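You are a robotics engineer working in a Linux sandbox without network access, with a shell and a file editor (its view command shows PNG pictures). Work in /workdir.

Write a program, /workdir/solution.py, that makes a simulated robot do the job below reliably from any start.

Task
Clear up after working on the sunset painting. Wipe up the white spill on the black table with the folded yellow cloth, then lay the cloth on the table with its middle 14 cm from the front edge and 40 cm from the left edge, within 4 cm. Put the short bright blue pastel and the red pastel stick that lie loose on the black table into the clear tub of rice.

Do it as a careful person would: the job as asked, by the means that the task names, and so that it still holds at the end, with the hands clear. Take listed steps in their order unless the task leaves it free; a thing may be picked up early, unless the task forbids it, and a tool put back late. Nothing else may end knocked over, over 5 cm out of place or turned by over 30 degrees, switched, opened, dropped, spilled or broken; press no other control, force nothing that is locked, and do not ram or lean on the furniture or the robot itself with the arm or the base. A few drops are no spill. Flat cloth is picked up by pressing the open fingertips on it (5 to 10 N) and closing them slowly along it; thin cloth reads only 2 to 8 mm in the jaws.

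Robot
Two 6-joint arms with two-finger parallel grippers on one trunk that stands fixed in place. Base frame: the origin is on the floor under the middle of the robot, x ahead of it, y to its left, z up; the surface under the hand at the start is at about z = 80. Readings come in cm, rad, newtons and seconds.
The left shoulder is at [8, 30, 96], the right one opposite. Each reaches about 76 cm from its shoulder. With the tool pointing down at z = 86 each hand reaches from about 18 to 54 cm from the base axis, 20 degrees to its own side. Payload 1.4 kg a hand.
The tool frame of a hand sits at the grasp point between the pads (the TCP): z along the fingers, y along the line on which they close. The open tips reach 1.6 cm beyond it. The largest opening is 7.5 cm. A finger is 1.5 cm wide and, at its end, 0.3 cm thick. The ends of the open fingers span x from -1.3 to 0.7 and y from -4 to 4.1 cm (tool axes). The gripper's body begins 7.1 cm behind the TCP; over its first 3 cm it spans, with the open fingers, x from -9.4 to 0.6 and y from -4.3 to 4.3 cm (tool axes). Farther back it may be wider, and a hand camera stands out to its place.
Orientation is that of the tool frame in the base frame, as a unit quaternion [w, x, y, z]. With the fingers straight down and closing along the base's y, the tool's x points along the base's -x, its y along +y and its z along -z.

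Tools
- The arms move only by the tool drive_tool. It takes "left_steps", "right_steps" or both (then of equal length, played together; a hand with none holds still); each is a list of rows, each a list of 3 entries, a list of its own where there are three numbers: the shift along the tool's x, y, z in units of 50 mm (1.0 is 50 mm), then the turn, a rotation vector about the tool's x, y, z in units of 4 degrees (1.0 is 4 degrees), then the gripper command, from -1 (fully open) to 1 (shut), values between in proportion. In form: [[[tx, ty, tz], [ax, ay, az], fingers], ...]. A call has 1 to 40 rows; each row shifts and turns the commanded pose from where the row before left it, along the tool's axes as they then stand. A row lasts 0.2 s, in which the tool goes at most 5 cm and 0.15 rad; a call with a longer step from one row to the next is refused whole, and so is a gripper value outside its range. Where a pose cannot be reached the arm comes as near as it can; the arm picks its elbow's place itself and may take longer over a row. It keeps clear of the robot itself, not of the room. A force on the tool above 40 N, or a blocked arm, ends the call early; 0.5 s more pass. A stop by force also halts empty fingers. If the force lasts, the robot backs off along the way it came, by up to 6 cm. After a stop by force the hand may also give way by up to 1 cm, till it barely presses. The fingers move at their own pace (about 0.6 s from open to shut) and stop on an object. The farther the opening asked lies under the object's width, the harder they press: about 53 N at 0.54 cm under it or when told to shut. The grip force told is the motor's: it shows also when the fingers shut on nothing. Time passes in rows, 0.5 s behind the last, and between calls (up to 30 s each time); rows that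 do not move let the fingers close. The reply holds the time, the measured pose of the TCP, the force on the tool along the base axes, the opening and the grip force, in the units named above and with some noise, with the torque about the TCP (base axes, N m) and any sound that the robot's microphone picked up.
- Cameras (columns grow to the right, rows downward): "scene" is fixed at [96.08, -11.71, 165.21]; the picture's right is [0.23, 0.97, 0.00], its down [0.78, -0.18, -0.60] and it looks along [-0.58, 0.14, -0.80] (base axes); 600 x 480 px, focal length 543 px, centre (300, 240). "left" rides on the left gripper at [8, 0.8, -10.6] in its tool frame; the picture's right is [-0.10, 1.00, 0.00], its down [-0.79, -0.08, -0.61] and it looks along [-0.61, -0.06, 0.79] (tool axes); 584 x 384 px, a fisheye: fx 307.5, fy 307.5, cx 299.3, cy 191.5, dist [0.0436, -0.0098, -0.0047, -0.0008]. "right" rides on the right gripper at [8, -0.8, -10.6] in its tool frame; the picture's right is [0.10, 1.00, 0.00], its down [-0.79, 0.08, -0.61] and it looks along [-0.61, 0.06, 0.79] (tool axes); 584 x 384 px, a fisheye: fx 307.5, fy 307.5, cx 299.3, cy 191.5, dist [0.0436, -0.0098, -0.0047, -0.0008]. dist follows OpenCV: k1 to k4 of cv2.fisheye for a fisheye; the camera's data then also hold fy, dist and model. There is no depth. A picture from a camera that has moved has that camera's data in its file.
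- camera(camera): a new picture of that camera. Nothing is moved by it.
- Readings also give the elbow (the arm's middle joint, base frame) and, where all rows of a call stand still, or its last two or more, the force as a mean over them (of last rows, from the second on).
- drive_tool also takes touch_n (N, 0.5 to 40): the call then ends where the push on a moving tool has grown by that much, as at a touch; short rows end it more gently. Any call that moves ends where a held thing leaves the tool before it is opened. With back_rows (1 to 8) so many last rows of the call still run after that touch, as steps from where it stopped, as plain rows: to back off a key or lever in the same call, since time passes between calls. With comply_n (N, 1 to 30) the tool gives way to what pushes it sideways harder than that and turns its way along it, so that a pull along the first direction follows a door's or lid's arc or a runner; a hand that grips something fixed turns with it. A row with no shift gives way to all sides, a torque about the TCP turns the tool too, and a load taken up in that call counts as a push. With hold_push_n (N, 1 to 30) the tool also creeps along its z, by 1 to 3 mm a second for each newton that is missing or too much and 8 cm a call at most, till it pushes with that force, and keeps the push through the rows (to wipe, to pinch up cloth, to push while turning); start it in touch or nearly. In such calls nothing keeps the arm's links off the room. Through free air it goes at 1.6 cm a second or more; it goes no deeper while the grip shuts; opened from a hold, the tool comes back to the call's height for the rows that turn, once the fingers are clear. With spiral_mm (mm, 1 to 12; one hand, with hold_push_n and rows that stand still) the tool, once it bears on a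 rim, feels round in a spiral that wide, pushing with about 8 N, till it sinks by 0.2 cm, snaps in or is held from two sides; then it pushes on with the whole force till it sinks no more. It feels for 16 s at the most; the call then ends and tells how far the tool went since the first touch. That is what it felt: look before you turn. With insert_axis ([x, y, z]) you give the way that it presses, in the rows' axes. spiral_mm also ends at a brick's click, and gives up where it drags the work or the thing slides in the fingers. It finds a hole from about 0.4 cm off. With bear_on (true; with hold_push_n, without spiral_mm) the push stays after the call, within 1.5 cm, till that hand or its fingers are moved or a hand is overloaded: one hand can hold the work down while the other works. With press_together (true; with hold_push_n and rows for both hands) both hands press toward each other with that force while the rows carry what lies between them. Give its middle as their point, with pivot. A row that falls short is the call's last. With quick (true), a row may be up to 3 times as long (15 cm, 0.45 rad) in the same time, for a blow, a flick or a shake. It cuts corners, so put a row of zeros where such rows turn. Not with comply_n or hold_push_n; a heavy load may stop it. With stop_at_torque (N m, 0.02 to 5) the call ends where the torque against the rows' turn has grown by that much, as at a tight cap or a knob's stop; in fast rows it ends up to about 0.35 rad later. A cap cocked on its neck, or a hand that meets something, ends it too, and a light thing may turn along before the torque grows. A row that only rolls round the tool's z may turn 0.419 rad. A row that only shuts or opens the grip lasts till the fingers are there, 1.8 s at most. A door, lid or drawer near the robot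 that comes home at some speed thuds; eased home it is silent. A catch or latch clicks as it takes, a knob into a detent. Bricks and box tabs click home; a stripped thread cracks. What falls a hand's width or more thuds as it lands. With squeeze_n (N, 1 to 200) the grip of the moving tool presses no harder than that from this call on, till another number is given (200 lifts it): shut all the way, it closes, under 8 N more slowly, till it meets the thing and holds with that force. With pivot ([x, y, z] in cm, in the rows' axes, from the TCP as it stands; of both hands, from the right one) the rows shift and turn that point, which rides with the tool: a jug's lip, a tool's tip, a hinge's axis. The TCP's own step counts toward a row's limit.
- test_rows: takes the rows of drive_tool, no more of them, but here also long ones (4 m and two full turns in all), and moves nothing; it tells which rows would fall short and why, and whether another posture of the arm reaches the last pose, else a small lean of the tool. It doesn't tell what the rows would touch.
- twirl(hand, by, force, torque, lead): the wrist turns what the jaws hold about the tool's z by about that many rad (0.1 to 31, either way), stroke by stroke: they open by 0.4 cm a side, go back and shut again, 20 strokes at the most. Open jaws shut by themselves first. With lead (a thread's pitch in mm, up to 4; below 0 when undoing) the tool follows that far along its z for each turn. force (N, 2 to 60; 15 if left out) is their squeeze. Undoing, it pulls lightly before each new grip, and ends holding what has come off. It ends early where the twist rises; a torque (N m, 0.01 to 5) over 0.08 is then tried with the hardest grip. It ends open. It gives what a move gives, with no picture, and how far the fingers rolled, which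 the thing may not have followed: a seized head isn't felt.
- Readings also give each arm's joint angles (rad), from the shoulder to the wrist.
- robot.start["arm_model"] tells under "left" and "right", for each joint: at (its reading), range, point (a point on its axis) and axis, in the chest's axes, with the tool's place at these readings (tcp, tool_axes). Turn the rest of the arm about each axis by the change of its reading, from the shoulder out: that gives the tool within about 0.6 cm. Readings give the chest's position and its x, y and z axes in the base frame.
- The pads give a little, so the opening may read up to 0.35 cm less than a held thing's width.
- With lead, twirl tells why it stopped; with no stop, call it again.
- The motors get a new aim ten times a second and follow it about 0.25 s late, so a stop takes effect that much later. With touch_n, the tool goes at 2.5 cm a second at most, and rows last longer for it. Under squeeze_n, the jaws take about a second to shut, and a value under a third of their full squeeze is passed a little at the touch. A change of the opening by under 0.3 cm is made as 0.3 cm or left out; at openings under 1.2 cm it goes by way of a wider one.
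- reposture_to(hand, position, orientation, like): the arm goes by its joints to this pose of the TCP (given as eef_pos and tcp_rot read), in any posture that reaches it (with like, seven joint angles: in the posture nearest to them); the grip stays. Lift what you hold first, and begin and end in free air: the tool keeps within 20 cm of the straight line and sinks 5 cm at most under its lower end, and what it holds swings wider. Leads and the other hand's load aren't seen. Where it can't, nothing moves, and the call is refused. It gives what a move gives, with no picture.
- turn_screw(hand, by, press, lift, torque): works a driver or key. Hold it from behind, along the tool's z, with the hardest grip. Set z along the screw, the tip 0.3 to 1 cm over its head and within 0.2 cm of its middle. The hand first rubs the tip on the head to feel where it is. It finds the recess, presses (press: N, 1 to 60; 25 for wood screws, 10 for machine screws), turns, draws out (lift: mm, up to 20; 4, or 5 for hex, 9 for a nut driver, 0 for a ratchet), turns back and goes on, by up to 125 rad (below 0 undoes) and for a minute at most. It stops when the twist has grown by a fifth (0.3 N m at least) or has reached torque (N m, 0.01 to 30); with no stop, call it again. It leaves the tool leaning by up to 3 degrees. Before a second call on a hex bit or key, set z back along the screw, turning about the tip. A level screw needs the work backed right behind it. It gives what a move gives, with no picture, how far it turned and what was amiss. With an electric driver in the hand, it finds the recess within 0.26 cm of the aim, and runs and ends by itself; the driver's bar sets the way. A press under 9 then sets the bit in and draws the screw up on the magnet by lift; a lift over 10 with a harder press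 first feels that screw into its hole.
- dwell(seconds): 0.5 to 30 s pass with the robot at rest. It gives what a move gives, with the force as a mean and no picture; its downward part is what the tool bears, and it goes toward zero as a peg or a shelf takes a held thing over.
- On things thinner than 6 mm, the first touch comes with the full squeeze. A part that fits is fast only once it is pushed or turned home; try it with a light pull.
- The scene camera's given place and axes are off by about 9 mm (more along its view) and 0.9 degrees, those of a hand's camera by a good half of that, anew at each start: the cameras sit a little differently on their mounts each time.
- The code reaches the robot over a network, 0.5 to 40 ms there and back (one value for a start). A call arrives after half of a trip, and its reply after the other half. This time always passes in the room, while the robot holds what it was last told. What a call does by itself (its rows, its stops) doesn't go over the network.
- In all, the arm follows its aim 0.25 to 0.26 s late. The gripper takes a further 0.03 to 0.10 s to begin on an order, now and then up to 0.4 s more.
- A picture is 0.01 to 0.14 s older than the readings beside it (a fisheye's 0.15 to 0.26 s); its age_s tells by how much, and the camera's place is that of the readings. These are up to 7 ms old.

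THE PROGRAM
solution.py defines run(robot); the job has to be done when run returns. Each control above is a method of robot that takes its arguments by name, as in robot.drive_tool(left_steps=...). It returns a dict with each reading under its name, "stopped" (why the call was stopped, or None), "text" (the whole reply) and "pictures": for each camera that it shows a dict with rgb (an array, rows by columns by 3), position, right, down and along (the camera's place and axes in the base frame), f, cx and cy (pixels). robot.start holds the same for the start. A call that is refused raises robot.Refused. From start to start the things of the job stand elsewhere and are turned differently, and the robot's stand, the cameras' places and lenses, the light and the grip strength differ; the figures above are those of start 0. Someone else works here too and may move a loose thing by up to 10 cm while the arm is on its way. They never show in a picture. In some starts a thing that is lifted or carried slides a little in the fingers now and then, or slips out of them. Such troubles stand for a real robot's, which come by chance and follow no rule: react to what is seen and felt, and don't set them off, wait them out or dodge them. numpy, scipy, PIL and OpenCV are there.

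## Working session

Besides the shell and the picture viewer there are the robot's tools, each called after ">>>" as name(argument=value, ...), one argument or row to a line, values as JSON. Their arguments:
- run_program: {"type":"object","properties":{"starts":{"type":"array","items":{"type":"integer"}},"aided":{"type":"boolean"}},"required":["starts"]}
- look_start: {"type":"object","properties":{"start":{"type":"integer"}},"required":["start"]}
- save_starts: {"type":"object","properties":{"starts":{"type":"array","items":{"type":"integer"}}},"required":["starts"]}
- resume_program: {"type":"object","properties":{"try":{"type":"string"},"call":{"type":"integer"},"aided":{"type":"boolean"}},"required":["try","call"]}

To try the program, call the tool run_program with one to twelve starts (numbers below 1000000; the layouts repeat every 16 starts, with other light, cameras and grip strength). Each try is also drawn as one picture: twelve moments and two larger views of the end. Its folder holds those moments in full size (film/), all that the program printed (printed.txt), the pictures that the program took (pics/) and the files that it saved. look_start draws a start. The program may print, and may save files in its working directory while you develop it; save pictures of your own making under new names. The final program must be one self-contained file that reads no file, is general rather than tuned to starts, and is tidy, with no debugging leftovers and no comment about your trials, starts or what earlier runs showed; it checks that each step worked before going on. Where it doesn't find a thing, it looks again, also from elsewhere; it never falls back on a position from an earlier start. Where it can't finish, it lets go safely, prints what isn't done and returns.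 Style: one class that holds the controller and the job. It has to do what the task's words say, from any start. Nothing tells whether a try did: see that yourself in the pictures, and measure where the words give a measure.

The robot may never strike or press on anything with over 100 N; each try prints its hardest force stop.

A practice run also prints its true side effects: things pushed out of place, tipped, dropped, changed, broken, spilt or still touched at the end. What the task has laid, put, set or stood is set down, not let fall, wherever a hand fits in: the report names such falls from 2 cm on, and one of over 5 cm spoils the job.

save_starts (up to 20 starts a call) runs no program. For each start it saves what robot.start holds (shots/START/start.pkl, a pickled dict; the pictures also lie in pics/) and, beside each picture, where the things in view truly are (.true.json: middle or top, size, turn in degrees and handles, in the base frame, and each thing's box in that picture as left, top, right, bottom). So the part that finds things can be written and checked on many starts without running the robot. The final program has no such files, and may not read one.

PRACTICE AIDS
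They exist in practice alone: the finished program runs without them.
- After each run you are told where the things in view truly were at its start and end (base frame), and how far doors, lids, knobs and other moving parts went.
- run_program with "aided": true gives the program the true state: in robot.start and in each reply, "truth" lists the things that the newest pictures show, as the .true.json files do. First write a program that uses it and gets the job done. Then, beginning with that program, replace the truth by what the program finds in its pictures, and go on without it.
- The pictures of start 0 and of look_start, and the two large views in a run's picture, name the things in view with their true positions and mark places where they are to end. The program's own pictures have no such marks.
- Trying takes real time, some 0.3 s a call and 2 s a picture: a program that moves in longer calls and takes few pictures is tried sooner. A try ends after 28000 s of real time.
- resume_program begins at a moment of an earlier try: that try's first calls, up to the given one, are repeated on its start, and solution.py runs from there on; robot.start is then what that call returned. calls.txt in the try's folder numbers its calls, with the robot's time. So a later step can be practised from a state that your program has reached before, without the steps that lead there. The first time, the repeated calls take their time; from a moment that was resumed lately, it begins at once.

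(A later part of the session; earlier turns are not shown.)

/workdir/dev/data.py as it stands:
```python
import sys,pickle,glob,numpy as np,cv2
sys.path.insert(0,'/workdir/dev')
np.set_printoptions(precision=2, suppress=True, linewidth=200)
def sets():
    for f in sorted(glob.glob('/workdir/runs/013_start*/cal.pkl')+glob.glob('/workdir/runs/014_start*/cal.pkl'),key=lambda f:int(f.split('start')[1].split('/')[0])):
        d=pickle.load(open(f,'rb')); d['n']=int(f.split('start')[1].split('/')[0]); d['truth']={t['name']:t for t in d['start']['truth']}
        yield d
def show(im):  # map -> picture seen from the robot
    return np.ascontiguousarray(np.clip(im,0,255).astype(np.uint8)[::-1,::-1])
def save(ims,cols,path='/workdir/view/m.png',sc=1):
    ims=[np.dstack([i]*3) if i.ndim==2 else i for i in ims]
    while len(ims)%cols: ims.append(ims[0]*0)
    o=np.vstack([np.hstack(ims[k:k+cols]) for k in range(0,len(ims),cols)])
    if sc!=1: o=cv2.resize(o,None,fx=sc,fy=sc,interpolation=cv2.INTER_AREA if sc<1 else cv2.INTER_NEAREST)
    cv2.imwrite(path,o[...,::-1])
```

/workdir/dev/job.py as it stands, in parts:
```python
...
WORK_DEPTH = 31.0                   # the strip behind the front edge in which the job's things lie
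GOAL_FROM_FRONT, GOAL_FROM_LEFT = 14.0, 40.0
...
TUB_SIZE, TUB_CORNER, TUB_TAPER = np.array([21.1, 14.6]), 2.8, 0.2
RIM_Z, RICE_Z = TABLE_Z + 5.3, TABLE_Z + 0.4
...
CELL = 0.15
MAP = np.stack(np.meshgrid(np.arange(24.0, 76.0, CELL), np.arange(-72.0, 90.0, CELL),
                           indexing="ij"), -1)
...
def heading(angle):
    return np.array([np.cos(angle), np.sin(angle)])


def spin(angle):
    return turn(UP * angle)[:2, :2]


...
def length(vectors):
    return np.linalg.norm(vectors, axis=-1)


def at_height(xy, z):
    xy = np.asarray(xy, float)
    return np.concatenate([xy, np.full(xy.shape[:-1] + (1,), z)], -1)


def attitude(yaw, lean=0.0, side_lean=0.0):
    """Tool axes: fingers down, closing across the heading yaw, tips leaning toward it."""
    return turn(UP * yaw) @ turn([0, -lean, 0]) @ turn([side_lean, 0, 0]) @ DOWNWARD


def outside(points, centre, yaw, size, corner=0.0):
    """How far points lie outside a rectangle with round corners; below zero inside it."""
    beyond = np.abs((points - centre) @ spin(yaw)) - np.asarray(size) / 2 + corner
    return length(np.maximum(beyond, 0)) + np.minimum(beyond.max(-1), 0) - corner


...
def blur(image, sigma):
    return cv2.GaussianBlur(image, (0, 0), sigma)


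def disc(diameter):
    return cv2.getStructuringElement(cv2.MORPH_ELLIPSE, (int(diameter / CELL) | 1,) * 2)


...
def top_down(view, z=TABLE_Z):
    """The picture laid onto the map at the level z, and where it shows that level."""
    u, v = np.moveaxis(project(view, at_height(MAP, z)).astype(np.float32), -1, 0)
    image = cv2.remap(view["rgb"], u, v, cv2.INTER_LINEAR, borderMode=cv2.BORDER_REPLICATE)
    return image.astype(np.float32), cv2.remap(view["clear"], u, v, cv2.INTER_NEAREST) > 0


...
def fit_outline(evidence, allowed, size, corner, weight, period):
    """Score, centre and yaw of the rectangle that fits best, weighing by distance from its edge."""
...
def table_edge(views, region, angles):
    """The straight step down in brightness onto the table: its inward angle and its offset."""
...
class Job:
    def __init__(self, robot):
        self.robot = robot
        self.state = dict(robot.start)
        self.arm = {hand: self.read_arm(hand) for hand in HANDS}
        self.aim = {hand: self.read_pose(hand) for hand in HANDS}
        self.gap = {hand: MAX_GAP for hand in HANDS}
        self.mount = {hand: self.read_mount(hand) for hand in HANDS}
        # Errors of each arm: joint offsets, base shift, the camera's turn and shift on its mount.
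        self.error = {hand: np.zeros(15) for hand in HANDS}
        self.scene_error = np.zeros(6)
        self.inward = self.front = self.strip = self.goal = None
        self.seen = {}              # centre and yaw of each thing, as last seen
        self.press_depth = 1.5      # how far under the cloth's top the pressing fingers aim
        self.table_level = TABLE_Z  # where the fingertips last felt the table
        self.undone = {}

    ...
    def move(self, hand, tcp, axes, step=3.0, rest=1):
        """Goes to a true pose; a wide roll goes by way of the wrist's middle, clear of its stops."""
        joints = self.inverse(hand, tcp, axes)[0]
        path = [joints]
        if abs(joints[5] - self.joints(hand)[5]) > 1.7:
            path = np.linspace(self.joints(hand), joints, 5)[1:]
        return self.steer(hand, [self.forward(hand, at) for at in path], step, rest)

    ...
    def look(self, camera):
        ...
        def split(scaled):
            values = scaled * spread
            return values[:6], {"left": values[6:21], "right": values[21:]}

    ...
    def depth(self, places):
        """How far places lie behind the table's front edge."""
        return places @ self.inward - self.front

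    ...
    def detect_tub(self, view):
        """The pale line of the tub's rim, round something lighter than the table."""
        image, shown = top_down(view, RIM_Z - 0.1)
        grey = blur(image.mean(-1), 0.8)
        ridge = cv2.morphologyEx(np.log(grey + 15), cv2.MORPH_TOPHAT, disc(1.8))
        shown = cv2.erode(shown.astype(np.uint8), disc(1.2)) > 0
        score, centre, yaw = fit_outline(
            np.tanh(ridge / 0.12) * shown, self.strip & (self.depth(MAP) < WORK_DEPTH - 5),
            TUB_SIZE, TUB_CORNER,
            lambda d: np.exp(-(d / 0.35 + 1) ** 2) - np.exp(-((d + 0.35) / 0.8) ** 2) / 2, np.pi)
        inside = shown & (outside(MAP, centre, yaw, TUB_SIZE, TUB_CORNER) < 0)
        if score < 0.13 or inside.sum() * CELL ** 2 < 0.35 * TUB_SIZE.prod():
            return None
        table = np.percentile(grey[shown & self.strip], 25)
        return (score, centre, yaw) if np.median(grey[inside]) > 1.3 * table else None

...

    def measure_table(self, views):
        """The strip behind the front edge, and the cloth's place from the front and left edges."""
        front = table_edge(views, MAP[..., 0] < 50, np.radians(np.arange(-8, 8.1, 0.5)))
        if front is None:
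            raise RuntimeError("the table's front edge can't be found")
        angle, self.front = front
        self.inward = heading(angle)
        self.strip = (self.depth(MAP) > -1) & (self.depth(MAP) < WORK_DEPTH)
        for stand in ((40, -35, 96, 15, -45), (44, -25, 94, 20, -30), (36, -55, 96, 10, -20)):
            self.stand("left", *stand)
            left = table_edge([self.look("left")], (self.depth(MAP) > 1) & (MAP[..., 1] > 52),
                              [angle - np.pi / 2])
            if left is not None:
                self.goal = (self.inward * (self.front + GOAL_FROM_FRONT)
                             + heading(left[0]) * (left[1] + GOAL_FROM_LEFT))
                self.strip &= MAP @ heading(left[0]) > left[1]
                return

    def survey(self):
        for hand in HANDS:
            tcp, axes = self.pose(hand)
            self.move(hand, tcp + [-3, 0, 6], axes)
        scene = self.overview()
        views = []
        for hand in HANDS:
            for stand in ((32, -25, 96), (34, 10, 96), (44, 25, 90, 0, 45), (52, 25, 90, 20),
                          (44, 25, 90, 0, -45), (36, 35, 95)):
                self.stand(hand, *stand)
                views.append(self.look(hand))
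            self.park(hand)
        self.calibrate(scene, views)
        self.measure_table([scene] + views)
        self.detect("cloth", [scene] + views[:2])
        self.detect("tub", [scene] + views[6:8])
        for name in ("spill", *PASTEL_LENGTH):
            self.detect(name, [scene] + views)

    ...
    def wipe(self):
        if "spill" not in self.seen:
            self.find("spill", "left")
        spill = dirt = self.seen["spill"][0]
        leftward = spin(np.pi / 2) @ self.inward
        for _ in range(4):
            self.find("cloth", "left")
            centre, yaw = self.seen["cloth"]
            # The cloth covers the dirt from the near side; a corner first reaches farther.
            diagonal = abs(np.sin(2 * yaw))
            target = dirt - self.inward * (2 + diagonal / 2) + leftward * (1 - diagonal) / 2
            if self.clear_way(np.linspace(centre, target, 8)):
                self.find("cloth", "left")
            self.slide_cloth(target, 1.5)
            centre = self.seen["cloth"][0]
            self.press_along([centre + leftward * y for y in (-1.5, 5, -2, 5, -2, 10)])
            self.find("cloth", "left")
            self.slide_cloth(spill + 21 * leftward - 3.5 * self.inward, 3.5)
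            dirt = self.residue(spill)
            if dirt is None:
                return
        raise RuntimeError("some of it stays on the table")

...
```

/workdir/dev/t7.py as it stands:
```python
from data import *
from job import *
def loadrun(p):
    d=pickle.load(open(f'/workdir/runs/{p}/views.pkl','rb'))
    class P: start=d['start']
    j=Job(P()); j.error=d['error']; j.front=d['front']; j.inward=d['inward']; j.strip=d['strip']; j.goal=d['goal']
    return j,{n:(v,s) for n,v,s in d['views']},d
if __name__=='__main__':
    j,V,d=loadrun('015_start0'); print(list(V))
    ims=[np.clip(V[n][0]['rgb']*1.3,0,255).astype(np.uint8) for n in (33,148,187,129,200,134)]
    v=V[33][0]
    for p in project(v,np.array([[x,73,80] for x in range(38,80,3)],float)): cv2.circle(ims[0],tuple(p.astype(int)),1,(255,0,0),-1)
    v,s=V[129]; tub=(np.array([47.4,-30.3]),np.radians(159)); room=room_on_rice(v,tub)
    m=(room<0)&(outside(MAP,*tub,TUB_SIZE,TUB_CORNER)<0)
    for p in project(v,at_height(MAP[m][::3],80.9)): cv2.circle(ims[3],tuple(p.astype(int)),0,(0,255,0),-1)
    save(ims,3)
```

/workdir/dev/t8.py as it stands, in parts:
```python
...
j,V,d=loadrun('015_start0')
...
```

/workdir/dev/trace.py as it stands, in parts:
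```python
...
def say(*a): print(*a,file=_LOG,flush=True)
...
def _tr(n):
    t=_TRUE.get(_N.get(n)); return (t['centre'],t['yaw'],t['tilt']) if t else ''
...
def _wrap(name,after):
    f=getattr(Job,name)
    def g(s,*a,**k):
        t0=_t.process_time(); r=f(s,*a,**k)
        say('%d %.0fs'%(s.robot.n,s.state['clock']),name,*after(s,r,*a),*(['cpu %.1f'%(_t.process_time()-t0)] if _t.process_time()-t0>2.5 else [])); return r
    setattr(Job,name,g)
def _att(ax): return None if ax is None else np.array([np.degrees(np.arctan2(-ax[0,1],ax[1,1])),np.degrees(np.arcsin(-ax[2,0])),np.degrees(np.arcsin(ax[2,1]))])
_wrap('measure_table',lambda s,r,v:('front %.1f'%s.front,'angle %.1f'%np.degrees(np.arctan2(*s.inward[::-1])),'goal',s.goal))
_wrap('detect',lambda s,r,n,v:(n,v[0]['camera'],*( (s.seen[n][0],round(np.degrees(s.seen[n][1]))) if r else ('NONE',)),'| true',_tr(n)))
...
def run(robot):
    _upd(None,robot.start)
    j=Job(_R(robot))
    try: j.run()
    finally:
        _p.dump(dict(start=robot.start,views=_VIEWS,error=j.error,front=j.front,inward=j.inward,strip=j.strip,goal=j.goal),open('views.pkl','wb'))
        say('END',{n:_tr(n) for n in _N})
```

View /workdir/view/m.png

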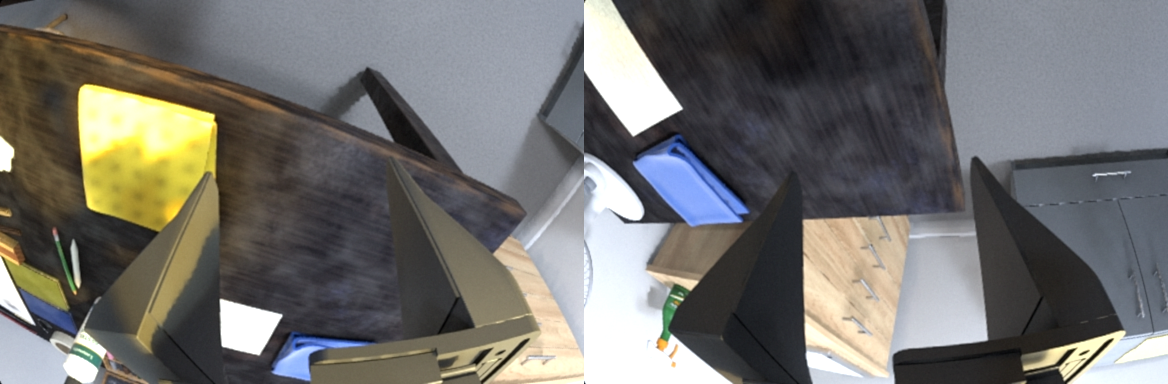

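```bash
cd /workdir/dev; python - <<'E'
s=open('job.py').read()
a=s.index("    def measure_table(self, views):"); b=s.index("    def survey(self):")
s=s[:a]+'''    def measure_front(self, views):
        front = table_edge(views, MAP[..., 0] < 50, np.radians(np.arange(-8, 8.1, 0.5)))
        if front is None:
            raise RuntimeError("the table's front edge can't be found")
        angle, self.front = front
        self.inward, self.leftward = heading(angle), heading(angle + np.pi / 2)
        self.strip = (self.depth(MAP) > -1) & (self.depth(MAP) < WORK_DEPTH)

    def left_edge(self):
        """How far to the left the table ends, as the left hand sees it now, or None."""
        edge = table_edge([self.look("left")], (self.depth(MAP) > 1) & (MAP[..., 1] > 52),
                          [np.arctan2(-self.leftward[1], -self.leftward[0])])
        return edge and -edge[1]

    def measure_goal(self):
        """The cloth's place; the left edge is sighted from afar, then measured from close by."""
        for stand in ((40, -35, 96, 15, -45), (44, -25, 94, 20, -30), (36, -55, 96, 10, -20)):
            self.stand("left", *stand)
            if edge := self.left_edge():
                break
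        else:
            return
        place = self.inward * (self.front + 3) + self.leftward * (edge - 8)
        self.move("left", at_height(place, 93), attitude(0.3, np.radians(12)), rest=2)
        edge = self.left_edge() or edge
        self.goal = (self.inward * (self.front + GOAL_FROM_FRONT)
                     + self.leftward * (edge - GOAL_FROM_LEFT))
        self.strip &= MAP @ self.leftward < edge

'''+s[b:]
s=s.replace("        self.measure_table([scene] + views)\n","        self.measure_front([scene] + views)\n        self.measure_goal()\n")
s=s.replace("self.inward = self.front = self.strip = self.goal = None","self.inward = self.leftward = self.front = self.strip = self.goal = None")
s=s.replace("        leftward = spin(np.pi / 2) @ self.inward\n","        leftward = self.leftward\n")
s=s.replace("< 0.35 * TUB_SIZE.prod()","< 0.2 * TUB_SIZE.prod()")
open('job.py','w').write(s)
t=open('trace.py').read()
t=t.replace("_wrap('measure_table',lambda s,r,v:","_wrap('left_edge',lambda s,r:(r,))\n_wrap('measure_goal',lambda s,r:")
t=t.replace("say('END',{n:_tr(n) for n in _N})","say('END',{n:_tr(n) for n in _N})")
open('trace.py','w').write(t)
t=open('t7.py').read().replace("j.inward=d['inward'];","j.inward=d['inward']; j.leftward=spin(np.pi/2)@j.inward;")
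open('t7.py','w').write(t)
E
cat job.py trace.py > ../solution.py; python -c "import ast;ast.parse(open('/workdir/solution.py').read())"
```

```text
(no output)
```

>>> run_program(
  starts=[1,2,3,5,6,9],
  aided=true,
)

```text
start 1: the program ran to its end; ended at 439 s after 282 calls; force stops 0; side effects: none; picture: runs/016_start1/film.png
truly, at the start (base frame, cm): folded cleaning cloth middle [47.3, 31.0, 81.0], turned 33.0 degrees; work table top [76.5, 4.6, 80.0], turned -90.0 degrees; cobalt pastel middle [48.6, -9.6, 80.6], turned 125.0 degrees; rice tub middle [47.0, -34.0, 82.6], turned -15.0 degrees; scarlet pastel middle [56.5, -7.6, 80.6], turned 138.0 degrees; pink pastel middle [43.1, -32.5, 80.9], turned -20.0 degrees; lavender pastel middle [41.2, -35.0, 80.8], turned -6.0 degrees; yellow pastel middle [43.0, -34.6, 80.9], turned -54.0 degrees; mauve pastel middle [45.1, -29.5, 80.9], turned -62.0 degrees; pale green pastel middle [41.7, -36.0, 80.9], turned -3.0 degrees; terracotta pastel middle [40.4, -37.3, 80.9], turned -5.0 degrees; peach pastel middle [46.6, -28.3, 80.9], turned -52.0 degrees; orange pastel middle [46.0, -35.0, 80.9], turned -173.0 degrees; tangerine pastel middle [48.0, -30.0, 80.8], turned -52.0 degrees; brown pastel middle [44.3, -38.3, 81.1], turned -33.0 degrees; slate grey pastel middle [49.3, -33.1, 81.1], turned -8.0 degrees
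truly, at the end (base frame, cm): folded cleaning cloth middle [48.0, 32.4, 81.0], turned 40.0 degrees; work table top [76.5, 4.6, 80.0], turned -90.0 degrees; cobalt pastel middle [41.3, -29.9, 81.4], turned 153.0 degrees; rice tub middle [47.0, -34.0, 82.6], turned -15.0 degrees; scarlet pastel middle [56.5, -7.6, 80.6], turned 138.0 degrees; terracotta pastel middle [40.4, -37.3, 80.9], turned -5.0 degrees; yellow pastel middle [43.0, -34.6, 80.9], turned -54.0 degrees; brown pastel middle [44.3, -38.3, 81.1], turned -33.0 degrees; pink pastel middle [43.1, -32.6, 80.9], turned -20.0 degrees; red pastel middle [45.0, -36.9, 80.9], turned -31.0 degrees; orange pastel middle [46.0, -35.0, 80.9], turned -173.0 degrees; vermilion pastel middle [47.1, -37.0, 80.9], turned -35.0 degrees; mauve pastel middle [45.1, -29.5, 80.9], turned -62.0 degrees; peach pastel middle [46.6, -28.3, 80.9], turned -52.0 degrees; tangerine pastel middle [47.9, -30.0, 80.8], turned -52.0 degrees; slate grey pastel middle [49.3, -33.1, 81.1], turned -8.0 degrees
Not done: putting away the blue pastel: the tub can't be found.
Not done: putting away the red pastel: the tub can't be found.

start 2: the program ran to its end; ended at 376 s after 255 calls; force stops 0; side effects: none; picture: runs/016_start2/film.png
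truly, at the start (base frame, cm): folded cleaning cloth middle [46.9, 18.6, 81.0], turned 46.0 degrees; work table top [81.5, -0.4, 80.0], turned -90.0 degrees; cobalt pastel middle [47.8, -3.3, 80.6], turned 85.0 degrees; rice tub middle [48.4, -40.3, 82.6], turned 73.0 degrees; scarlet pastel middle [54.3, -15.2, 80.6], turned -29.0 degrees; indigo pastel middle [45.6, -35.3, 81.0], turned 23.0 degrees; navy pastel middle [48.4, -33.4, 80.9], turned 19.0 degrees; tangerine pastel middle [44.5, -39.2, 80.8], turned 36.0 degrees; peach pastel middle [42.7, -40.5, 80.9], turned 37.0 degrees; slate grey pastel middle [47.6, -38.0, 81.1], turned 81.0 degrees; aubergine pastel middle [49.9, -34.4, 80.9], turned 24.0 degrees; mauve pastel middle [43.8, -42.1, 80.9], turned 26.0 degrees; violet pastel middle [50.4, -37.5, 80.8], turned 27.0 degrees; black pastel middle [52.8, -33.2, 81.0], turned 23.0 degrees; deep violet pastel middle [52.3, -35.5, 81.0], turned -37.0 degrees; orange pastel middle [49.4, -41.3, 80.9], turned -85.0 degrees
truly, at the end (base frame, cm): folded cleaning cloth middle [53.3, 27.7, 81.0], turned 32.0 degrees; work table top [81.5, -0.4, 80.0], turned -90.0 degrees; cobalt pastel middle [44.4, -45.2, 81.4], turned -18.0 degrees; rice tub middle [48.4, -40.3, 82.6], turned 73.0 degrees; scarlet pastel middle [46.7, -40.6, 81.8], turned -68.0 degrees; peach pastel middle [42.7, -40.5, 80.9], turned 37.0 degrees; mauve pastel middle [43.8, -42.0, 80.9], turned 26.0 degrees; tangerine pastel middle [44.4, -39.2, 80.8], turned 37.0 degrees; indigo pastel middle [45.6, -35.3, 81.0], turned 23.0 degrees; slate grey pastel middle [47.6, -37.9, 81.1], turned 81.0 degrees; pink pastel middle [46.9, -44.2, 80.9], turned 69.0 degrees; navy pastel middle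 [48.4, -33.4, 80.9], turned 19.0 degrees; orange pastel middle [49.4, -41.3, 80.9], turned -85.0 degrees; yellow pastel middle [48.9, -44.3, 80.9], turned 35.0 degrees; aubergine pastel middle [49.9, -34.4, 80.9], turned 24.0 degrees; lavender pastel middle [49.2, -46.1, 80.8], turned 82.0 degrees
The spill is wiped up, the cloth lies at its place and both pastels are in the tub.

start 3: the program ran to its end; ended at 370 s after 226 calls; force stops 0; side effects: none; picture: runs/016_start3/film.png
truly, at the start (base frame, cm): folded cleaning cloth middle [44.6, 27.9, 81.0], turned -110.0 degrees; work table top [76.5, 9.6, 80.0], turned -90.0 degrees; cobalt pastel middle [49.3, -13.2, 80.6], turned 134.0 degrees; rice tub middle [48.6, -28.7, 82.6], turned -79.0 degrees; scarlet pastel middle [56.0, -10.5, 80.6], turned -100.0 degrees; brown pastel middle [43.5, -28.2, 81.1], turned -97.0 degrees; red pastel middle [45.1, -28.2, 80.9], turned -95.0 degrees; vermilion pastel middle [46.0, -30.1, 80.9], turned -99.0 degrees; terracotta pastel middle [42.8, -24.2, 80.9], turned -69.0 degrees; pale green pastel middle [44.5, -24.9, 80.9], turned -67.0 degrees; orange pastel middle [47.2, -28.2, 80.9], turned 123.0 degrees; yellow pastel middle [46.3, -25.4, 80.9], turned -118.0 degrees; lavender pastel middle [45.2, -23.9, 80.8], turned -70.0 degrees; violet pastel middle [48.1, -32.1, 80.8], turned -125.0 degrees; deep violet pastel middle [47.4, -34.8, 81.0], turned 171.0 degrees; pink pastel middle [48.2, -24.5, 80.9], turned -84.0 degrees
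truly, at the end (base frame, cm): folded cleaning cloth middle [47.2, 37.8, 81.0], turned -129.0 degrees; work table top [76.5, 9.6, 80.0], turned -90.0 degrees; cobalt pastel middle [49.3, -13.2, 80.6], turned 134.0 degrees; rice tub middle [48.6, -28.7, 82.6], turned -79.0 degrees; scarlet pastel middle [56.0, -10.5, 80.6], turned -100.0 degrees; brown pastel middle [43.5, -28.2, 81.1], turned -97.0 degrees; deep violet pastel middle [47.4, -34.8, 81.0], turned 171.0 degrees; vermilion pastel middle [46.0, -30.1, 80.9], turned -99.0 degrees; black pastel middle [48.0, -37.0, 81.0], turned -129.0 degrees; red pastel middle [45.1, -28.2, 80.9], turned -95.0 degrees; terracotta pastel middle [42.8, -24.2, 80.9], turned -69.0 degrees; violet pastel middle [48.1, -32.1, 80.8], turned -125.0 degrees; pale green pastel middle [44.5, -24.9, 80.9], turned -67.0 degrees; orange pastel middle [47.2, -28.2, 80.9], turned 123.0 degrees; aubergine pastel middle [50.0, -34.6, 80.9], turned -128.0 degrees; yellow pastel middle [46.3, -25.4, 80.9], turned -118.0 degrees
Not done: putting away the blue pastel: the tub can't be found.
Not done: putting away the red pastel: the tub can't be found.

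start 5: the program ran to its end; ended at 352 s after 233 calls; force stops 0; side effects: none; picture: runs/016_start5/film.png
truly, at the start (base frame, cm): folded cleaning cloth middle [48.1, 36.8, 81.0], turned 100.0 degrees; work table top [81.5, 9.6, 80.0], turned -90.0 degrees; cobalt pastel middle [49.2, -2.6, 80.6], turned 105.0 degrees; rice tub middle [46.9, -25.7, 82.6], turned -163.0 degrees; scarlet pastel middle [54.0, -11.3, 80.6], turned -23.0 degrees; navy pastel middle [41.2, -29.6, 80.9], turned 144.0 degrees; aubergine pastel middle [41.2, -27.7, 80.9], turned 149.0 degrees; black pastel middle [38.6, -26.0, 81.0], turned 147.0 degrees; indigo pastel middle [44.3, -30.8, 81.0], turned 147.0 degrees; deep violet pastel middle [40.7, -25.2, 81.0], turned 87.0 degrees; slate grey pastel middle [45.4, -27.7, 81.1], turned -155.0 degrees; violet pastel middle [43.4, -25.6, 80.8], turned 152.0 degrees; vermilion pastel middle [45.2, -23.2, 80.9], turned 178.0 degrees; tangerine pastel middle [48.3, -29.6, 80.8], turned 161.0 degrees; orange pastel middle [47.2, -24.3, 80.9], turned 40.0 degrees; peach pastel middle [50.3, -30.3, 80.9], turned 161.0 degrees
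truly, at the end (base frame, cm): folded cleaning cloth middle [53.0, 38.1, 81.0], turned 131.0 degrees; work table top [81.5, 9.6, 80.0], turned -90.0 degrees; cobalt pastel middle [53.9, -26.1, 81.5], turned 114.0 degrees; rice tub middle [46.9, -25.7, 82.6], turned -162.0 degrees; scarlet pastel middle [49.2, -26.2, 81.6], turned -10.0 degrees; navy pastel middle [41.2, -29.6, 80.9], turned 144.0 degrees; black pastel middle [38.6, -26.0, 81.0], turned 147.0 degrees; aubergine pastel middle [41.2, -27.7, 80.9], turned 149.0 degrees; indigo pastel middle [44.3, -30.8, 81.0], turned 147.0 degrees; deep violet pastel middle [40.7, -25.2, 81.0], turned 87.0 degrees; violet pastel middle [43.4, -25.6, 80.8], turned 152.0 degrees; slate grey pastel middle [45.4, -27.7, 81.1], turned -155.0 degrees; vermilion pastel middle [45.2, -23.3, 80.9], turned 178.0 degrees; peach pastel middle [50.3, -30.3, 80.9], turned 161.0 degrees; orange pastel middle [47.2, -24.2, 80.9], turned 40.0 degrees; red pastel middle [47.0, -22.1, 80.9], turned -178.0 degrees
The spill is wiped up, the cloth lies at its place and both pastels are in the tub.

start 6: the program ran to its end; ended at 477 s after 291 calls; force stops 0; side effects: none; picture: runs/016_start6/film.png
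truly, at the start (base frame, cm): folded cleaning cloth middle [48.5, 29.5, 81.0], turned -64.0 degrees; work table top [81.5, -0.4, 80.0], turned -90.0 degrees; cobalt pastel middle [39.5, -10.9, 80.6], turned -5.0 degrees; rice tub middle [52.6, -39.6, 82.6], turned 117.0 degrees; scarlet pastel middle [60.7, -24.2, 80.6], turned 172.0 degrees; navy pastel middle [47.8, -34.7, 80.9], turned 64.0 degrees; aubergine pastel middle [49.6, -34.3, 80.9], turned 68.0 degrees; indigo pastel middle [47.1, -37.9, 81.0], turned 67.0 degrees; black pastel middle [50.9, -31.4, 81.0], turned 67.0 degrees; deep violet pastel middle [52.0, -33.4, 81.0], turned 7.0 degrees; slate grey pastel middle [50.4, -38.5, 81.1], turned 125.0 degrees; violet pastel middle [52.1, -36.2, 80.8], turned 71.0 degrees; peach pastel middle [48.7, -43.7, 80.9], turned 81.0 degrees; vermilion pastel middle [54.7, -37.5, 80.9], turned 98.0 degrees; orange pastel middle [54.0, -39.7, 80.9], turned -40.0 degrees; mauve pastel middle [50.5, -44.0, 80.9], turned 70.0 degrees
truly, at the end (base frame, cm): folded cleaning cloth middle [53.0, 27.6, 81.0], turned -50.0 degrees; work table top [81.5, -0.4, 80.0], turned -90.0 degrees; cobalt pastel middle [52.3, -41.5, 81.7], turned 34.0 degrees; rice tub middle [52.6, -39.6, 82.6], turned 117.0 degrees; scarlet pastel middle [60.7, -24.2, 80.6], turned 172.0 degrees; indigo pastel middle [47.1, -37.9, 81.0], turned 67.0 degrees; navy pastel middle [47.8, -34.7, 80.9], turned 64.0 degrees; peach pastel middle [48.7, -43.7, 80.9], turned 81.0 degrees; tangerine pastel middle [49.0, -41.6, 80.8], turned 81.0 degrees; aubergine pastel middle [49.6, -34.3, 80.9], turned 68.0 degrees; slate grey pastel middle [50.4, -38.5, 81.1], turned 125.0 degrees; mauve pastel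 middle [50.5, -44.1, 80.9], turned 71.0 degrees; black pastel middle [50.9, -31.4, 81.0], turned 67.0 degrees; violet pastel middle [52.1, -36.2, 80.8], turned 72.0 degrees; deep violet pastel middle [52.0, -33.4, 81.0], turned 7.0 degrees; orange pastel middle [54.1, -39.6, 80.9], turned -40.0 degrees
Not done: putting away the blue pastel: the tub can't be found.
Not done: putting away the red pastel: the tub can't be found.

start 9: the program ran to its end; ended at 511 s after 311 calls; force stops 0; side effects: none; picture: runs/016_start9/film.png
truly, at the start (base frame, cm): folded cleaning cloth middle [52.2, 24.3, 81.0], turned -22.0 degrees; work table top [81.5, -0.4, 80.0], turned -90.0 degrees; cobalt pastel middle [39.0, -17.6, 80.6], turned -85.0 degrees; rice tub middle [49.8, -42.1, 82.6], turned -157.0 degrees; scarlet pastel middle [55.7, -12.3, 80.6], turned 26.0 degrees; brown pastel middle [49.2, -37.0, 81.1], turned -174.0 degrees; vermilion pastel middle [47.9, -39.8, 80.9], turned -176.0 degrees; deep violet pastel middle [43.6, -42.3, 81.0], turned 93.0 degrees; red pastel middle [49.5, -38.6, 80.9], turned -172.0 degrees; black pastel middle [41.5, -43.3, 81.0], turned 153.0 degrees; violet pastel middle [46.3, -42.4, 80.8], turned 157.0 degrees; terracotta pastel middle [52.9, -35.4, 80.9], turned -147.0 degrees; orange pastel middle [49.9, -40.7, 80.9], turned 46.0 degrees; pale green pastel middle [52.6, -37.2, 80.9], turned -144.0 degrees; aubergine pastel middle [44.3, -44.7, 80.9], turned 154.0 degrees; yellow pastel middle [52.5, -39.2, 80.9], turned 165.0 degrees
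truly, at the end (base frame, cm): folded cleaning cloth middle [52.9, 27.4, 81.0], turned -30.0 degrees; work table top [81.5, -0.4, 80.0], turned -90.0 degrees; cobalt pastel middle [56.9, -42.8, 81.8], turned 130.0 degrees; rice tub middle [49.8, -42.1, 82.6], turned -157.0 degrees; scarlet pastel middle [52.6, -43.4, 81.9], turned 70.0 degrees; black pastel middle [41.5, -43.3, 81.0], turned 153.0 degrees; deep violet pastel middle [43.6, -42.3, 81.0], turned 93.0 degrees; aubergine pastel middle [44.3, -44.7, 80.9], turned 154.0 degrees; navy pastel middle [44.6, -46.6, 80.9], turned 150.0 degrees; violet pastel middle [46.3, -42.4, 80.8], turned 158.0 degrees; vermilion pastel middle [47.9, -39.8, 80.9], turned -176.0 degrees; slate grey pastel middle [48.6, -44.3, 81.1], turned -149.0 degrees; brown pastel middle [49.2, -37.0, 81.1], turned -174.0 degrees; indigo pastel middle [47.8, -47.4, 81.0], turned 153.0 degrees; red pastel middle [49.5, -38.6, 80.9], turned -172.0 degrees; orange pastel middle [49.9, -40.7, 80.9], turned 46.0 degrees
The spill is wiped up, the cloth lies at its place and both pastels are in the tub.
```

```bash
cd /workdir; for n in 1 3 6; do echo == $n; grep -v "detect cloth" runs/016_start$n/log.txt | cut -c1-170 | head -48; done; grep -h "left_edge\|measure_goal" runs/016_start{2,5,9}/log.txt
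```

```text
== 1
33 47s left_edge 73.70892283164852
35 50s left_edge 73.85892283164853
35 50s measure_goal front 33.1 angle -0.5 goal [47.4 33.4]
35 50s detect tub scene [ 46.8 -33.9] 165 | true ([47.0, -34.0, 82.6], -15.0, 0)
35 50s detect spill scene [50.   3.2] 0 | true 
35 50s detect blue scene [48.5 -9.6] 125 | true ([48.6, -9.6, 80.6], 125.0, 0)
35 50s detect red scene [56.3 -7.6] 137 | true ([56.5, -7.6, 80.6], 138.0, 0)
35 50s attempt the whole job True {} cpu 11.8
39 61s detect tub scene [ 46.8 -33.9] 165 | true ([47.0, -34.0, 82.6], -15.0, 0)
39 61s detect blue scene [48.3 -9.8] 124 | true ([48.6, -9.6, 80.6], 125.0, 0)
39 61s detect red scene [56.3 -7.9] 136 | true ([56.5, -7.6, 80.6], 138.0, 0)
92 162s residue None
92 162s attempt wiping up the spill True {} cpu 4.6
106 186s attempt laying the cloth at its place True {}
109 191s detect tub right NONE | true ([47.0, -34.0, 82.6], -15.0, 0)
111 194s detect tub scene [ 46.8 -33.9] 165 | true ([47.0, -34.0, 82.6], -15.0, 0)
113 196s detect tub right NONE | true ([47.0, -34.0, 82.6], -15.0, 0)
116 202s detect tub left [ 46.8 -34.2] 165 | true ([47.0, -34.0, 82.6], -15.0, 0)
119 209s detect tub right NONE | true ([47.0, -34.0, 82.6], -15.0, 0)
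122 214s detect tub left NONE | true ([47.0, -34.0, 82.6], -15.0, 0)
124 217s detect tub left NONE | true ([47.0, -34.0, 82.6], -15.0, 0)
126 219s detect tub left NONE | true ([47.0, -34.0, 82.6], -15.0, 0)
129 225s detect tub right NONE | true ([47.0, -34.0, 82.6], -15.0, 0)
131 228s detect tub right [ 46.5 -34.2] 165 | true ([47.0, -34.0, 82.6], -15.0, 0)
133 230s detect tub right NONE | true ([47.0, -34.0, 82.6], -15.0, 0)
135 232s detect tub right [ 46.8 -34.2] 165 | true ([47.0, -34.0, 82.6], -15.0, 0)
137 234s detect tub right NONE | true ([47.0, -34.0, 82.6], -15.0, 0)
139 237s detect tub right [ 48.  -34.8] 165 | true ([47.0, -34.0, 82.6], -15.0, 0)
141 240s detect tub right NONE | true ([47.0, -34.0, 82.6], -15.0, 0)
142 243s grip left 0.0 -> 0.0 44.1 ([48.6, -9.6, 80.6], 125.0, 0) ([56.5, -7.6, 80.6], 138.0, 0)
142 243s attempt putting away the blue pastel False {'putting away the blue pastel': RuntimeError("the tub can't be found")} cpu 9.5
144 244s detect tub right NONE | true ([47.0, -34.0, 82.6], -15.0, 0)
146 246s detect tub scene [ 46.8 -33.9] 165 | true ([47.0, -34.0, 82.6], -15.0, 0)
148 249s detect tub right NONE | true ([47.0, -34.0, 82.6], -15.0, 0)
151 255s detect tub left [ 46.5 -33.9] 165 | true ([47.0, -34.0, 82.6], -15.0, 0)
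154 261s detect tub right NONE | true ([47.0, -34.0, 82.6], -15.0, 0)
157 266s detect tub left NONE | true ([47.0, -34.0, 82.6], -15.0, 0)
159 269s detect tub left NONE | true ([47.0, -34.0, 82.6], -15.0, 0)
161 271s detect tub left NONE | true ([47.0, -34.0, 82.6], -15.0, 0)
164 277s detect tub right NONE | true ([47.0, -34.0, 82.6], -15.0, 0)
166 280s detect tub right [ 46.5 -34.2] 165 | true ([47.0, -34.0, 82.6], -15.0, 0)
168 282s detect tub right NONE | true ([47.0, -34.0, 82.6], -15.0, 0)
170 284s detect tub right [ 46.8 -34.2] 165 | true ([47.0, -34.0, 82.6], -15.0, 0)
172 286s detect tub right NONE | true ([47.0, -34.0, 82.6], -15.0, 0)
174 289s detect tub right [ 47.7 -34.8] 165 | true ([47.0, -34.0, 82.6], -15.0, 0)
176 292s detect tub right NONE | true ([47.0, -34.0, 82.6], -15.0, 0)
176 292s attempt putting away the red pastel False {'putting away the blue pastel': RuntimeError("the tub can't be found"), 'putting away the red pastel': RuntimeError("t
178 294s detect tub scene [ 46.8 -33.9] 165 | true ([47.0, -34.0, 82.6], -15.0, 0)
== 3
33 47s left_edge 79.05000000000615
35 50s left_edge 78.60000000000615
35 50s measure_goal front 32.5 angle 0.0 goal [46.5 38.6]
35 50s detect tub scene [ 48.3 -28.5] 102 | true ([48.6, -28.7, 82.6], -79.0, 0)
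35 50s detect spill scene [49.8  8.6] 0 | true 
35 50s detect blue scene [ 48.9 -13. ] 135 | true ([49.3, -13.2, 80.6], 134.0, 0)
35 50s detect red scene [ 55.7 -10.3] 80 | true ([56.0, -10.5, 80.6], -100.0, 0)
35 50s attempt the whole job True {} cpu 11.8
39 61s detect tub scene [ 48.3 -28.5] 102 | true ([48.6, -28.7, 82.6], -79.0, 0)
39 61s detect blue scene [ 48.8 -13.2] 134 | true ([49.3, -13.2, 80.6], 134.0, 0)
39 61s detect red scene [ 55.6 -10.4] 79 | true ([56.0, -10.5, 80.6], -100.0, 0)
80 141s residue None
80 141s attempt wiping up the spill True {} cpu 3.7
100 175s attempt laying the cloth at its place True {}
103 179s detect tub right NONE | true ([48.6, -28.7, 82.6], -79.0, 0)
105 182s detect tub scene [ 48.3 -28.5] 102 | true ([48.6, -28.7, 82.6], -79.0, 0)
107 185s detect tub right NONE | true ([48.6, -28.7, 82.6], -79.0, 0)
110 191s detect tub left [ 48.  -28.5] 102 | true ([48.6, -28.7, 82.6], -79.0, 0)
113 197s detect tub right NONE | true ([48.6, -28.7, 82.6], -79.0, 0)
116 203s detect tub left NONE | true ([48.6, -28.7, 82.6], -79.0, 0)
118 205s detect tub left NONE | true ([48.6, -28.7, 82.6], -79.0, 0)
120 208s detect tub left NONE | true ([48.6, -28.7, 82.6], -79.0, 0)
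123 214s detect tub right [33.9 54. ] 93 | true ([48.6, -28.7, 82.6], -79.0, 0)
125 218s detect tub right NONE | true ([48.6, -28.7, 82.6], -79.0, 0)
127 222s detect tub right [ 48.3 -28.8] 102 | true ([48.6, -28.7, 82.6], -79.0, 0)
129 224s detect tub right NONE | true ([48.6, -28.7, 82.6], -79.0, 0)
131 227s detect tub right [ 48.3 -28.8] 99 | true ([48.6, -28.7, 82.6], -79.0, 0)
133 229s detect tub right NONE | true ([48.6, -28.7, 82.6], -79.0, 0)
134 232s grip left 0.0 -> 0.0 43.2 ([49.3, -13.2, 80.6], 134.0, 0) ([56.0, -10.5, 80.6], -100.0, 0)
134 232s attempt putting away the blue pastel False {'putting away the blue pastel': RuntimeError("the tub can't be found")} cpu 8.7
136 233s detect tub right NONE | true ([48.6, -28.7, 82.6], -79.0, 0)
138 236s detect tub scene [ 48.3 -28.5] 102 | true ([48.6, -28.7, 82.6], -79.0, 0)
140 239s detect tub right NONE | true ([48.6, -28.7, 82.6], -79.0, 0)
143 245s detect tub left NONE | true ([48.6, -28.7, 82.6], -79.0, 0)
145 248s detect tub left NONE | true ([48.6, -28.7, 82.6], -79.0, 0)
147 250s detect tub left NONE | true ([48.6, -28.7, 82.6], -79.0, 0)
149 253s detect tub left NONE | true ([48.6, -28.7, 82.6], -79.0, 0)
152 259s detect tub right NONE | true ([48.6, -28.7, 82.6], -79.0, 0)
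154 262s detect tub right [ 48.3 -28.8] 102 | true ([48.6, -28.7, 82.6], -79.0, 0)
156 264s detect tub right NONE | true ([48.6, -28.7, 82.6], -79.0, 0)
158 266s detect tub right [ 48.3 -28.8] 99 | true ([48.6, -28.7, 82.6], -79.0, 0)
160 268s detect tub right NONE | true ([48.6, -28.7, 82.6], -79.0, 0)
162 272s detect tub right NONE | true ([48.6, -28.7, 82.6], -79.0, 0)
162 272s attempt putting away the red pastel False {'putting away the blue pastel': RuntimeError("the tub can't be found"), 'putting away the red pastel': RuntimeError("t
164 274s detect tub scene [ 48.3 -28.5] 102 | true ([48.6, -28.7, 82.6], -79.0, 0)
164 274s detect blue scene [ 48.9 -13.2] 135 | true ([49.3, -13.2, 80.6], 134.0, 0)
166 277s detect tub right NONE | true ([48.6, -28.7, 82.6], -79.0, 0)
168 280s detect tub scene [ 48.3 -28.5] 102 | true ([48.6, -28.7, 82.6], -79.0, 0)
== 6
33 47s left_edge 69.05892283164852
35 50s left_edge 68.75892283164852
35 50s measure_goal front 38.1 angle -0.5 goal [52.3 28.3]
35 50s detect tub scene [ 52.2 -39.9] 117 | true ([52.6, -39.6, 82.6], 117.0, 0)
35 50s detect spill scene [54.7 -1.6] 0 | true 
35 50s detect blue scene [ 39.3 -11. ] 175 | true ([39.5, -10.9, 80.6], -5.0, 0)
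35 50s detect red scene [ 60.2 -24.4] 171 | true ([60.7, -24.2, 80.6], 172.0, 0)
35 50s attempt the whole job True {} cpu 12.3
39 61s detect tub scene [ 52.2 -39.9] 117 | true ([52.6, -39.6, 82.6], 117.0, 0)
39 61s detect blue scene [ 39.2 -10.9] 173 | true ([39.5, -10.9, 80.6], -5.0, 0)
39 61s detect red scene [ 60.2 -24.4] 171 | true ([60.7, -24.2, 80.6], 172.0, 0)
102 185s residue None
102 185s attempt wiping up the spill True {} cpu 4.9
122 220s attempt laying the cloth at its place True {}
125 225s detect tub right NONE | true ([52.6, -39.6, 82.6], 117.0, 0)
127 228s detect tub scene [ 52.2 -39.9] 117 | true ([52.6, -39.6, 82.6], 117.0, 0)
129 231s detect tub right NONE | true ([52.6, -39.6, 82.6], 117.0, 0)
132 237s detect tub left [ 52.2 -40.2] 117 | true ([52.6, -39.6, 82.6], 117.0, 0)
135 243s detect tub right NONE | true ([52.6, -39.6, 82.6], 117.0, 0)
138 249s detect tub left NONE | true ([52.6, -39.6, 82.6], 117.0, 0)
140 252s detect tub left NONE | true ([52.6, -39.6, 82.6], 117.0, 0)
142 254s detect tub left NONE | true ([52.6, -39.6, 82.6], 117.0, 0)
145 260s detect tub right NONE | true ([52.6, -39.6, 82.6], 117.0, 0)
147 263s detect tub right [ 52.2 -39.6] 117 | true ([52.6, -39.6, 82.6], 117.0, 0)
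149 266s detect tub right [ 52.2 -40.2] 117 | true ([52.6, -39.6, 82.6], 117.0, 0)
151 270s detect blue right [ 39.3 -10.9] 172 | true ([39.5, -10.9, 80.6], -5.0, 0)
151 270s plan_grasp right blue [-8.1 -0.   0. ]
151 270s plan_grasp right blue [-8.1 -0.   0. ]
154 273s detect blue right [ 39.1 -11.2] 174 | true ([39.5, -10.9, 80.6], -5.0, 0)
162 281s touch_down level 80.14 lowest 78.50 tcp [ 38.9 -11.3  81.8] F [-0.3, 1.4, 4.1]
163 285s grip right 0.0 -> 1.35 15.4 ([39.5, -10.9, 80.6], -6.0, 0) ([60.7, -24.2, 80.6], 172.0, 0)
165 288s pick_up right blue True ([45.2, -10.8, 83.9], -6.0, 0)
165 288s plan_release blue [ 51.9 -41.8] [39.9  1.   0.6]
168 294s detect tub right [ 52.2 -40.2] 117 | true ([52.6, -39.6, 82.6], 117.0, 0)
180 307s touch_down level 80.73 lowest 80.69 tcp [ 51.9 -42.3  82.3] F [0.0, 0.1, 2.2]
181 309s grip right 2.3 -> 2.34 0.0 ([52.4, -41.5, 81.7], 36.0, 7) ([60.7, -24.2, 80.6], 172.0, 0)
184 313s detect tub right NONE | true ([52.6, -39.6, 82.6], 117.0, 0)
186 316s detect tub scene [ 52.2 -39.9] 117 | true ([52.6, -39.6, 82.6], 117.0, 0)
188 319s detect tub right NONE | true ([52.6, -39.6, 82.6], 117.0, 0)
191 326s detect tub left [ 52.2 -40.5] 117 | true ([52.6, -39.6, 82.6], 117.0, 0)
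194 332s detect tub right NONE | true ([52.6, -39.6, 82.6], 117.0, 0)
197 337s detect tub left NONE | true ([52.6, -39.6, 82.6], 117.0, 0)
199 340s detect tub left NONE | true ([52.6, -39.6, 82.6], 117.0, 0)
201 342s detect tub left NONE | true ([52.6, -39.6, 82.6], 117.0, 0)
204 349s detect tub right NONE | true ([52.6, -39.6, 82.6], 117.0, 0)
206 352s detect tub right [ 52.2 -39.9] 117 | true ([52.6, -39.6, 82.6], 117.0, 0)
208 354s detect tub right NONE | true ([52.6, -39.6, 82.6], 117.0, 0)
210 356s detect tub right [ 52.2 -40.2] 117 | true ([52.6, -39.6, 82.6], 117.0, 0)
33 46s left_edge 69.35892283164853
35 49s left_edge 69.20892283164852
35 49s measure_goal front 38.1 angle -0.5 goal [52.3 28.8]
33 46s left_edge 79.10892283164851
35 49s left_edge 78.95892283164852
35 49s measure_goal front 38.1 angle -0.5 goal [52.4 38.5]
33 47s left_edge 68.70000000000616
35 50s left_edge 68.70000000000616
35 50s measure_goal front 38.1 angle 0.0 goal [52.1 28.7]
```

```bash
cd /workdir/dev; cat > t8.py <<'E'
from t7 import *
import re
ims=[]
for p in ('016_start1','016_start3','016_start6','016_start2','016_start5','016_start9'):
  j,V,d=loadrun(p); T={t['name']:t for t in d['start']['truth']}['rice tub']
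  ns=[int(l.split()[0]) for l in open(f'/workdir/runs/{p}/log.txt') if 'detect tub' in l and 'scene' not in l][:9]
  for k,n in enumerate(ns):
    view=V[n][0]
    image, shown = top_down(view, RIM_Z - 0.1)
    grey = blur(image.mean(-1), 0.8)
    ridge = cv2.morphologyEx(np.log(grey + 15), cv2.MORPH_TOPHAT, disc(1.8))
    shown = cv2.erode(shown.astype(np.uint8), disc(1.2)) > 0
    score, centre, yaw = fit_outline(np.tanh(ridge / 0.12) * shown, j.strip & (j.depth(MAP) < WORK_DEPTH - 5),TUB_SIZE, TUB_CORNER,
            lambda d: np.exp(-(d / 0.35 + 1) ** 2) - np.exp(-((d + 0.35) / 0.8) ** 2) / 2, np.pi)
    inside = shown & (outside(MAP, centre, yaw, TUB_SIZE, TUB_CORNER) < 0)
    print(p,n,view['camera'],'score %.2f err %.1f vis %.2f in %.0f table %.0f'%(score,length(centre-T['centre'][:2]),inside.sum()*CELL**2/TUB_SIZE.prod(),np.median(grey[inside]) if inside.any() else 0,np.percentile(grey[shown & j.strip], 25)))
    if k==0 and len(ims)<6: ims.append(view['rgb'])
save(ims,3,sc=0.8)
E
python t8.py
```

```text
016_start1 109 right score 0.13 err 0.3 vis 0.79 in 92 table 33
016_start1 113 right score 0.12 err 0.3 vis 0.79 in 88 table 31
016_start1 116 left score 0.22 err 0.3 vis 0.88 in 93 table 45
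016_start1 119 right score 0.12 err 0.2 vis 0.80 in 95 table 34
016_start1 122 left score 0.08 err 2.1 vis 0.39 in 111 table 49
016_start1 124 left score 0.06 err 36.0 vis 0.36 in 57 table 48
016_start1 126 left score 0.08 err 103.3 vis 0.97 in 91 table 51
016_start1 129 right score 0.08 err 81.1 vis 0.95 in 60 table 36
016_start1 131 right score 0.16 err 0.5 vis 0.78 in 84 table 39
016_start3 103 right score 0.08 err 0.7 vis 0.65 in 90 table 33
016_start3 107 right score 0.08 err 1.0 vis 0.65 in 92 table 34
016_start3 110 left score 0.21 err 0.6 vis 0.70 in 95 table 45
016_start3 113 right score 0.09 err 0.7 vis 0.64 in 92 table 34
016_start3 116 left score 0.12 err 1.2 vis 0.81 in 87 table 48
016_start3 118 left score 0.06 err 58.9 vis 0.58 in 45 table 48
016_start3 120 left score 0.08 err 99.3 vis 0.85 in 66 table 44
016_start3 123 right score 0.14 err 84.0 vis 0.97 in 69 table 42
016_start3 125 right score 0.09 err 73.7 vis 0.61 in 58 table 51
016_start6 125 right score 0.09 err 20.4 vis 0.81 in 44 table 39
016_start6 129 right score 0.10 err 20.4 vis 0.81 in 45 table 39
016_start6 132 left score 0.23 err 0.7 vis 0.98 in 103 table 50
016_start6 135 right score 0.09 err 24.4 vis 0.81 in 77 table 39
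016_start6 138 left score 0.09 err 8.9 vis 0.48 in 117 table 46
016_start6 140 left score 0.05 err 37.1 vis 0.40 in 54 table 52
016_start6 142 left score 0.09 err 107.1 vis 0.93 in 90 table 43
016_start6 145 right score 0.06 err 72.4 vis 0.94 in 65 table 43
016_start6 147 right score 0.16 err 0.4 vis 0.90 in 103 table 46
016_start2 176 right score 0.20 err 0.2 vis 0.62 in 88 table 37
016_start2 197 right score 0.22 err 0.4 vis 0.64 in 84 table 38
016_start2 214 right score 0.18 err 0.2 vis 0.61 in 92 table 38
016_start2 216 right score 0.20 err 0.2 vis 0.61 in 91 table 38
016_start2 235 right score 0.22 err 0.5 vis 0.52 in 81 table 62
016_start2 237 right score 0.21 err 0.2 vis 0.46 in 79 table 33
016_start2 250 right score 0.20 err 0.2 vis 0.61 in 84 table 35
016_start5 155 right score 0.21 err 0.1 vis 0.81 in 120 table 52
016_start5 175 right score 0.23 err 1.0 vis 0.68 in 83 table 43
016_start5 189 right score 0.22 err 0.1 vis 0.79 in 116 table 50
016_start5 191 right score 0.22 err 0.1 vis 0.81 in 119 table 51
016_start5 209 right score 0.18 err 0.6 vis 0.48 in 120 table 51
016_start5 228 right score 0.22 err 0.4 vis 0.79 in 119 table 52
016_start9 197 right score 0.16 err 0.3 vis 0.76 in 104 table 44
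016_start9 216 right score 0.14 err 0.3 vis 0.76 in 97 table 41
016_start9 233 right score 0.15 err 0.3 vis 0.77 in 92 table 39
016_start9 252 right score 0.28 err 0.4 vis 0.61 in 85 table 66
016_start9 264 right score 0.12 err 0.3 vis 0.75 in 87 table 36
016_start9 268 right score 0.15 err 0.3 vis 0.76 in 102 table 45
016_start9 270 right score 0.15 err 0.3 vis 0.76 in 98 table 41
016_start9 289 right score 0.27 err 0.8 vis 0.61 in 74 table 53
016_start9 302 right score 0.12 err 0.3 vis 0.74 in 90 table 39
```

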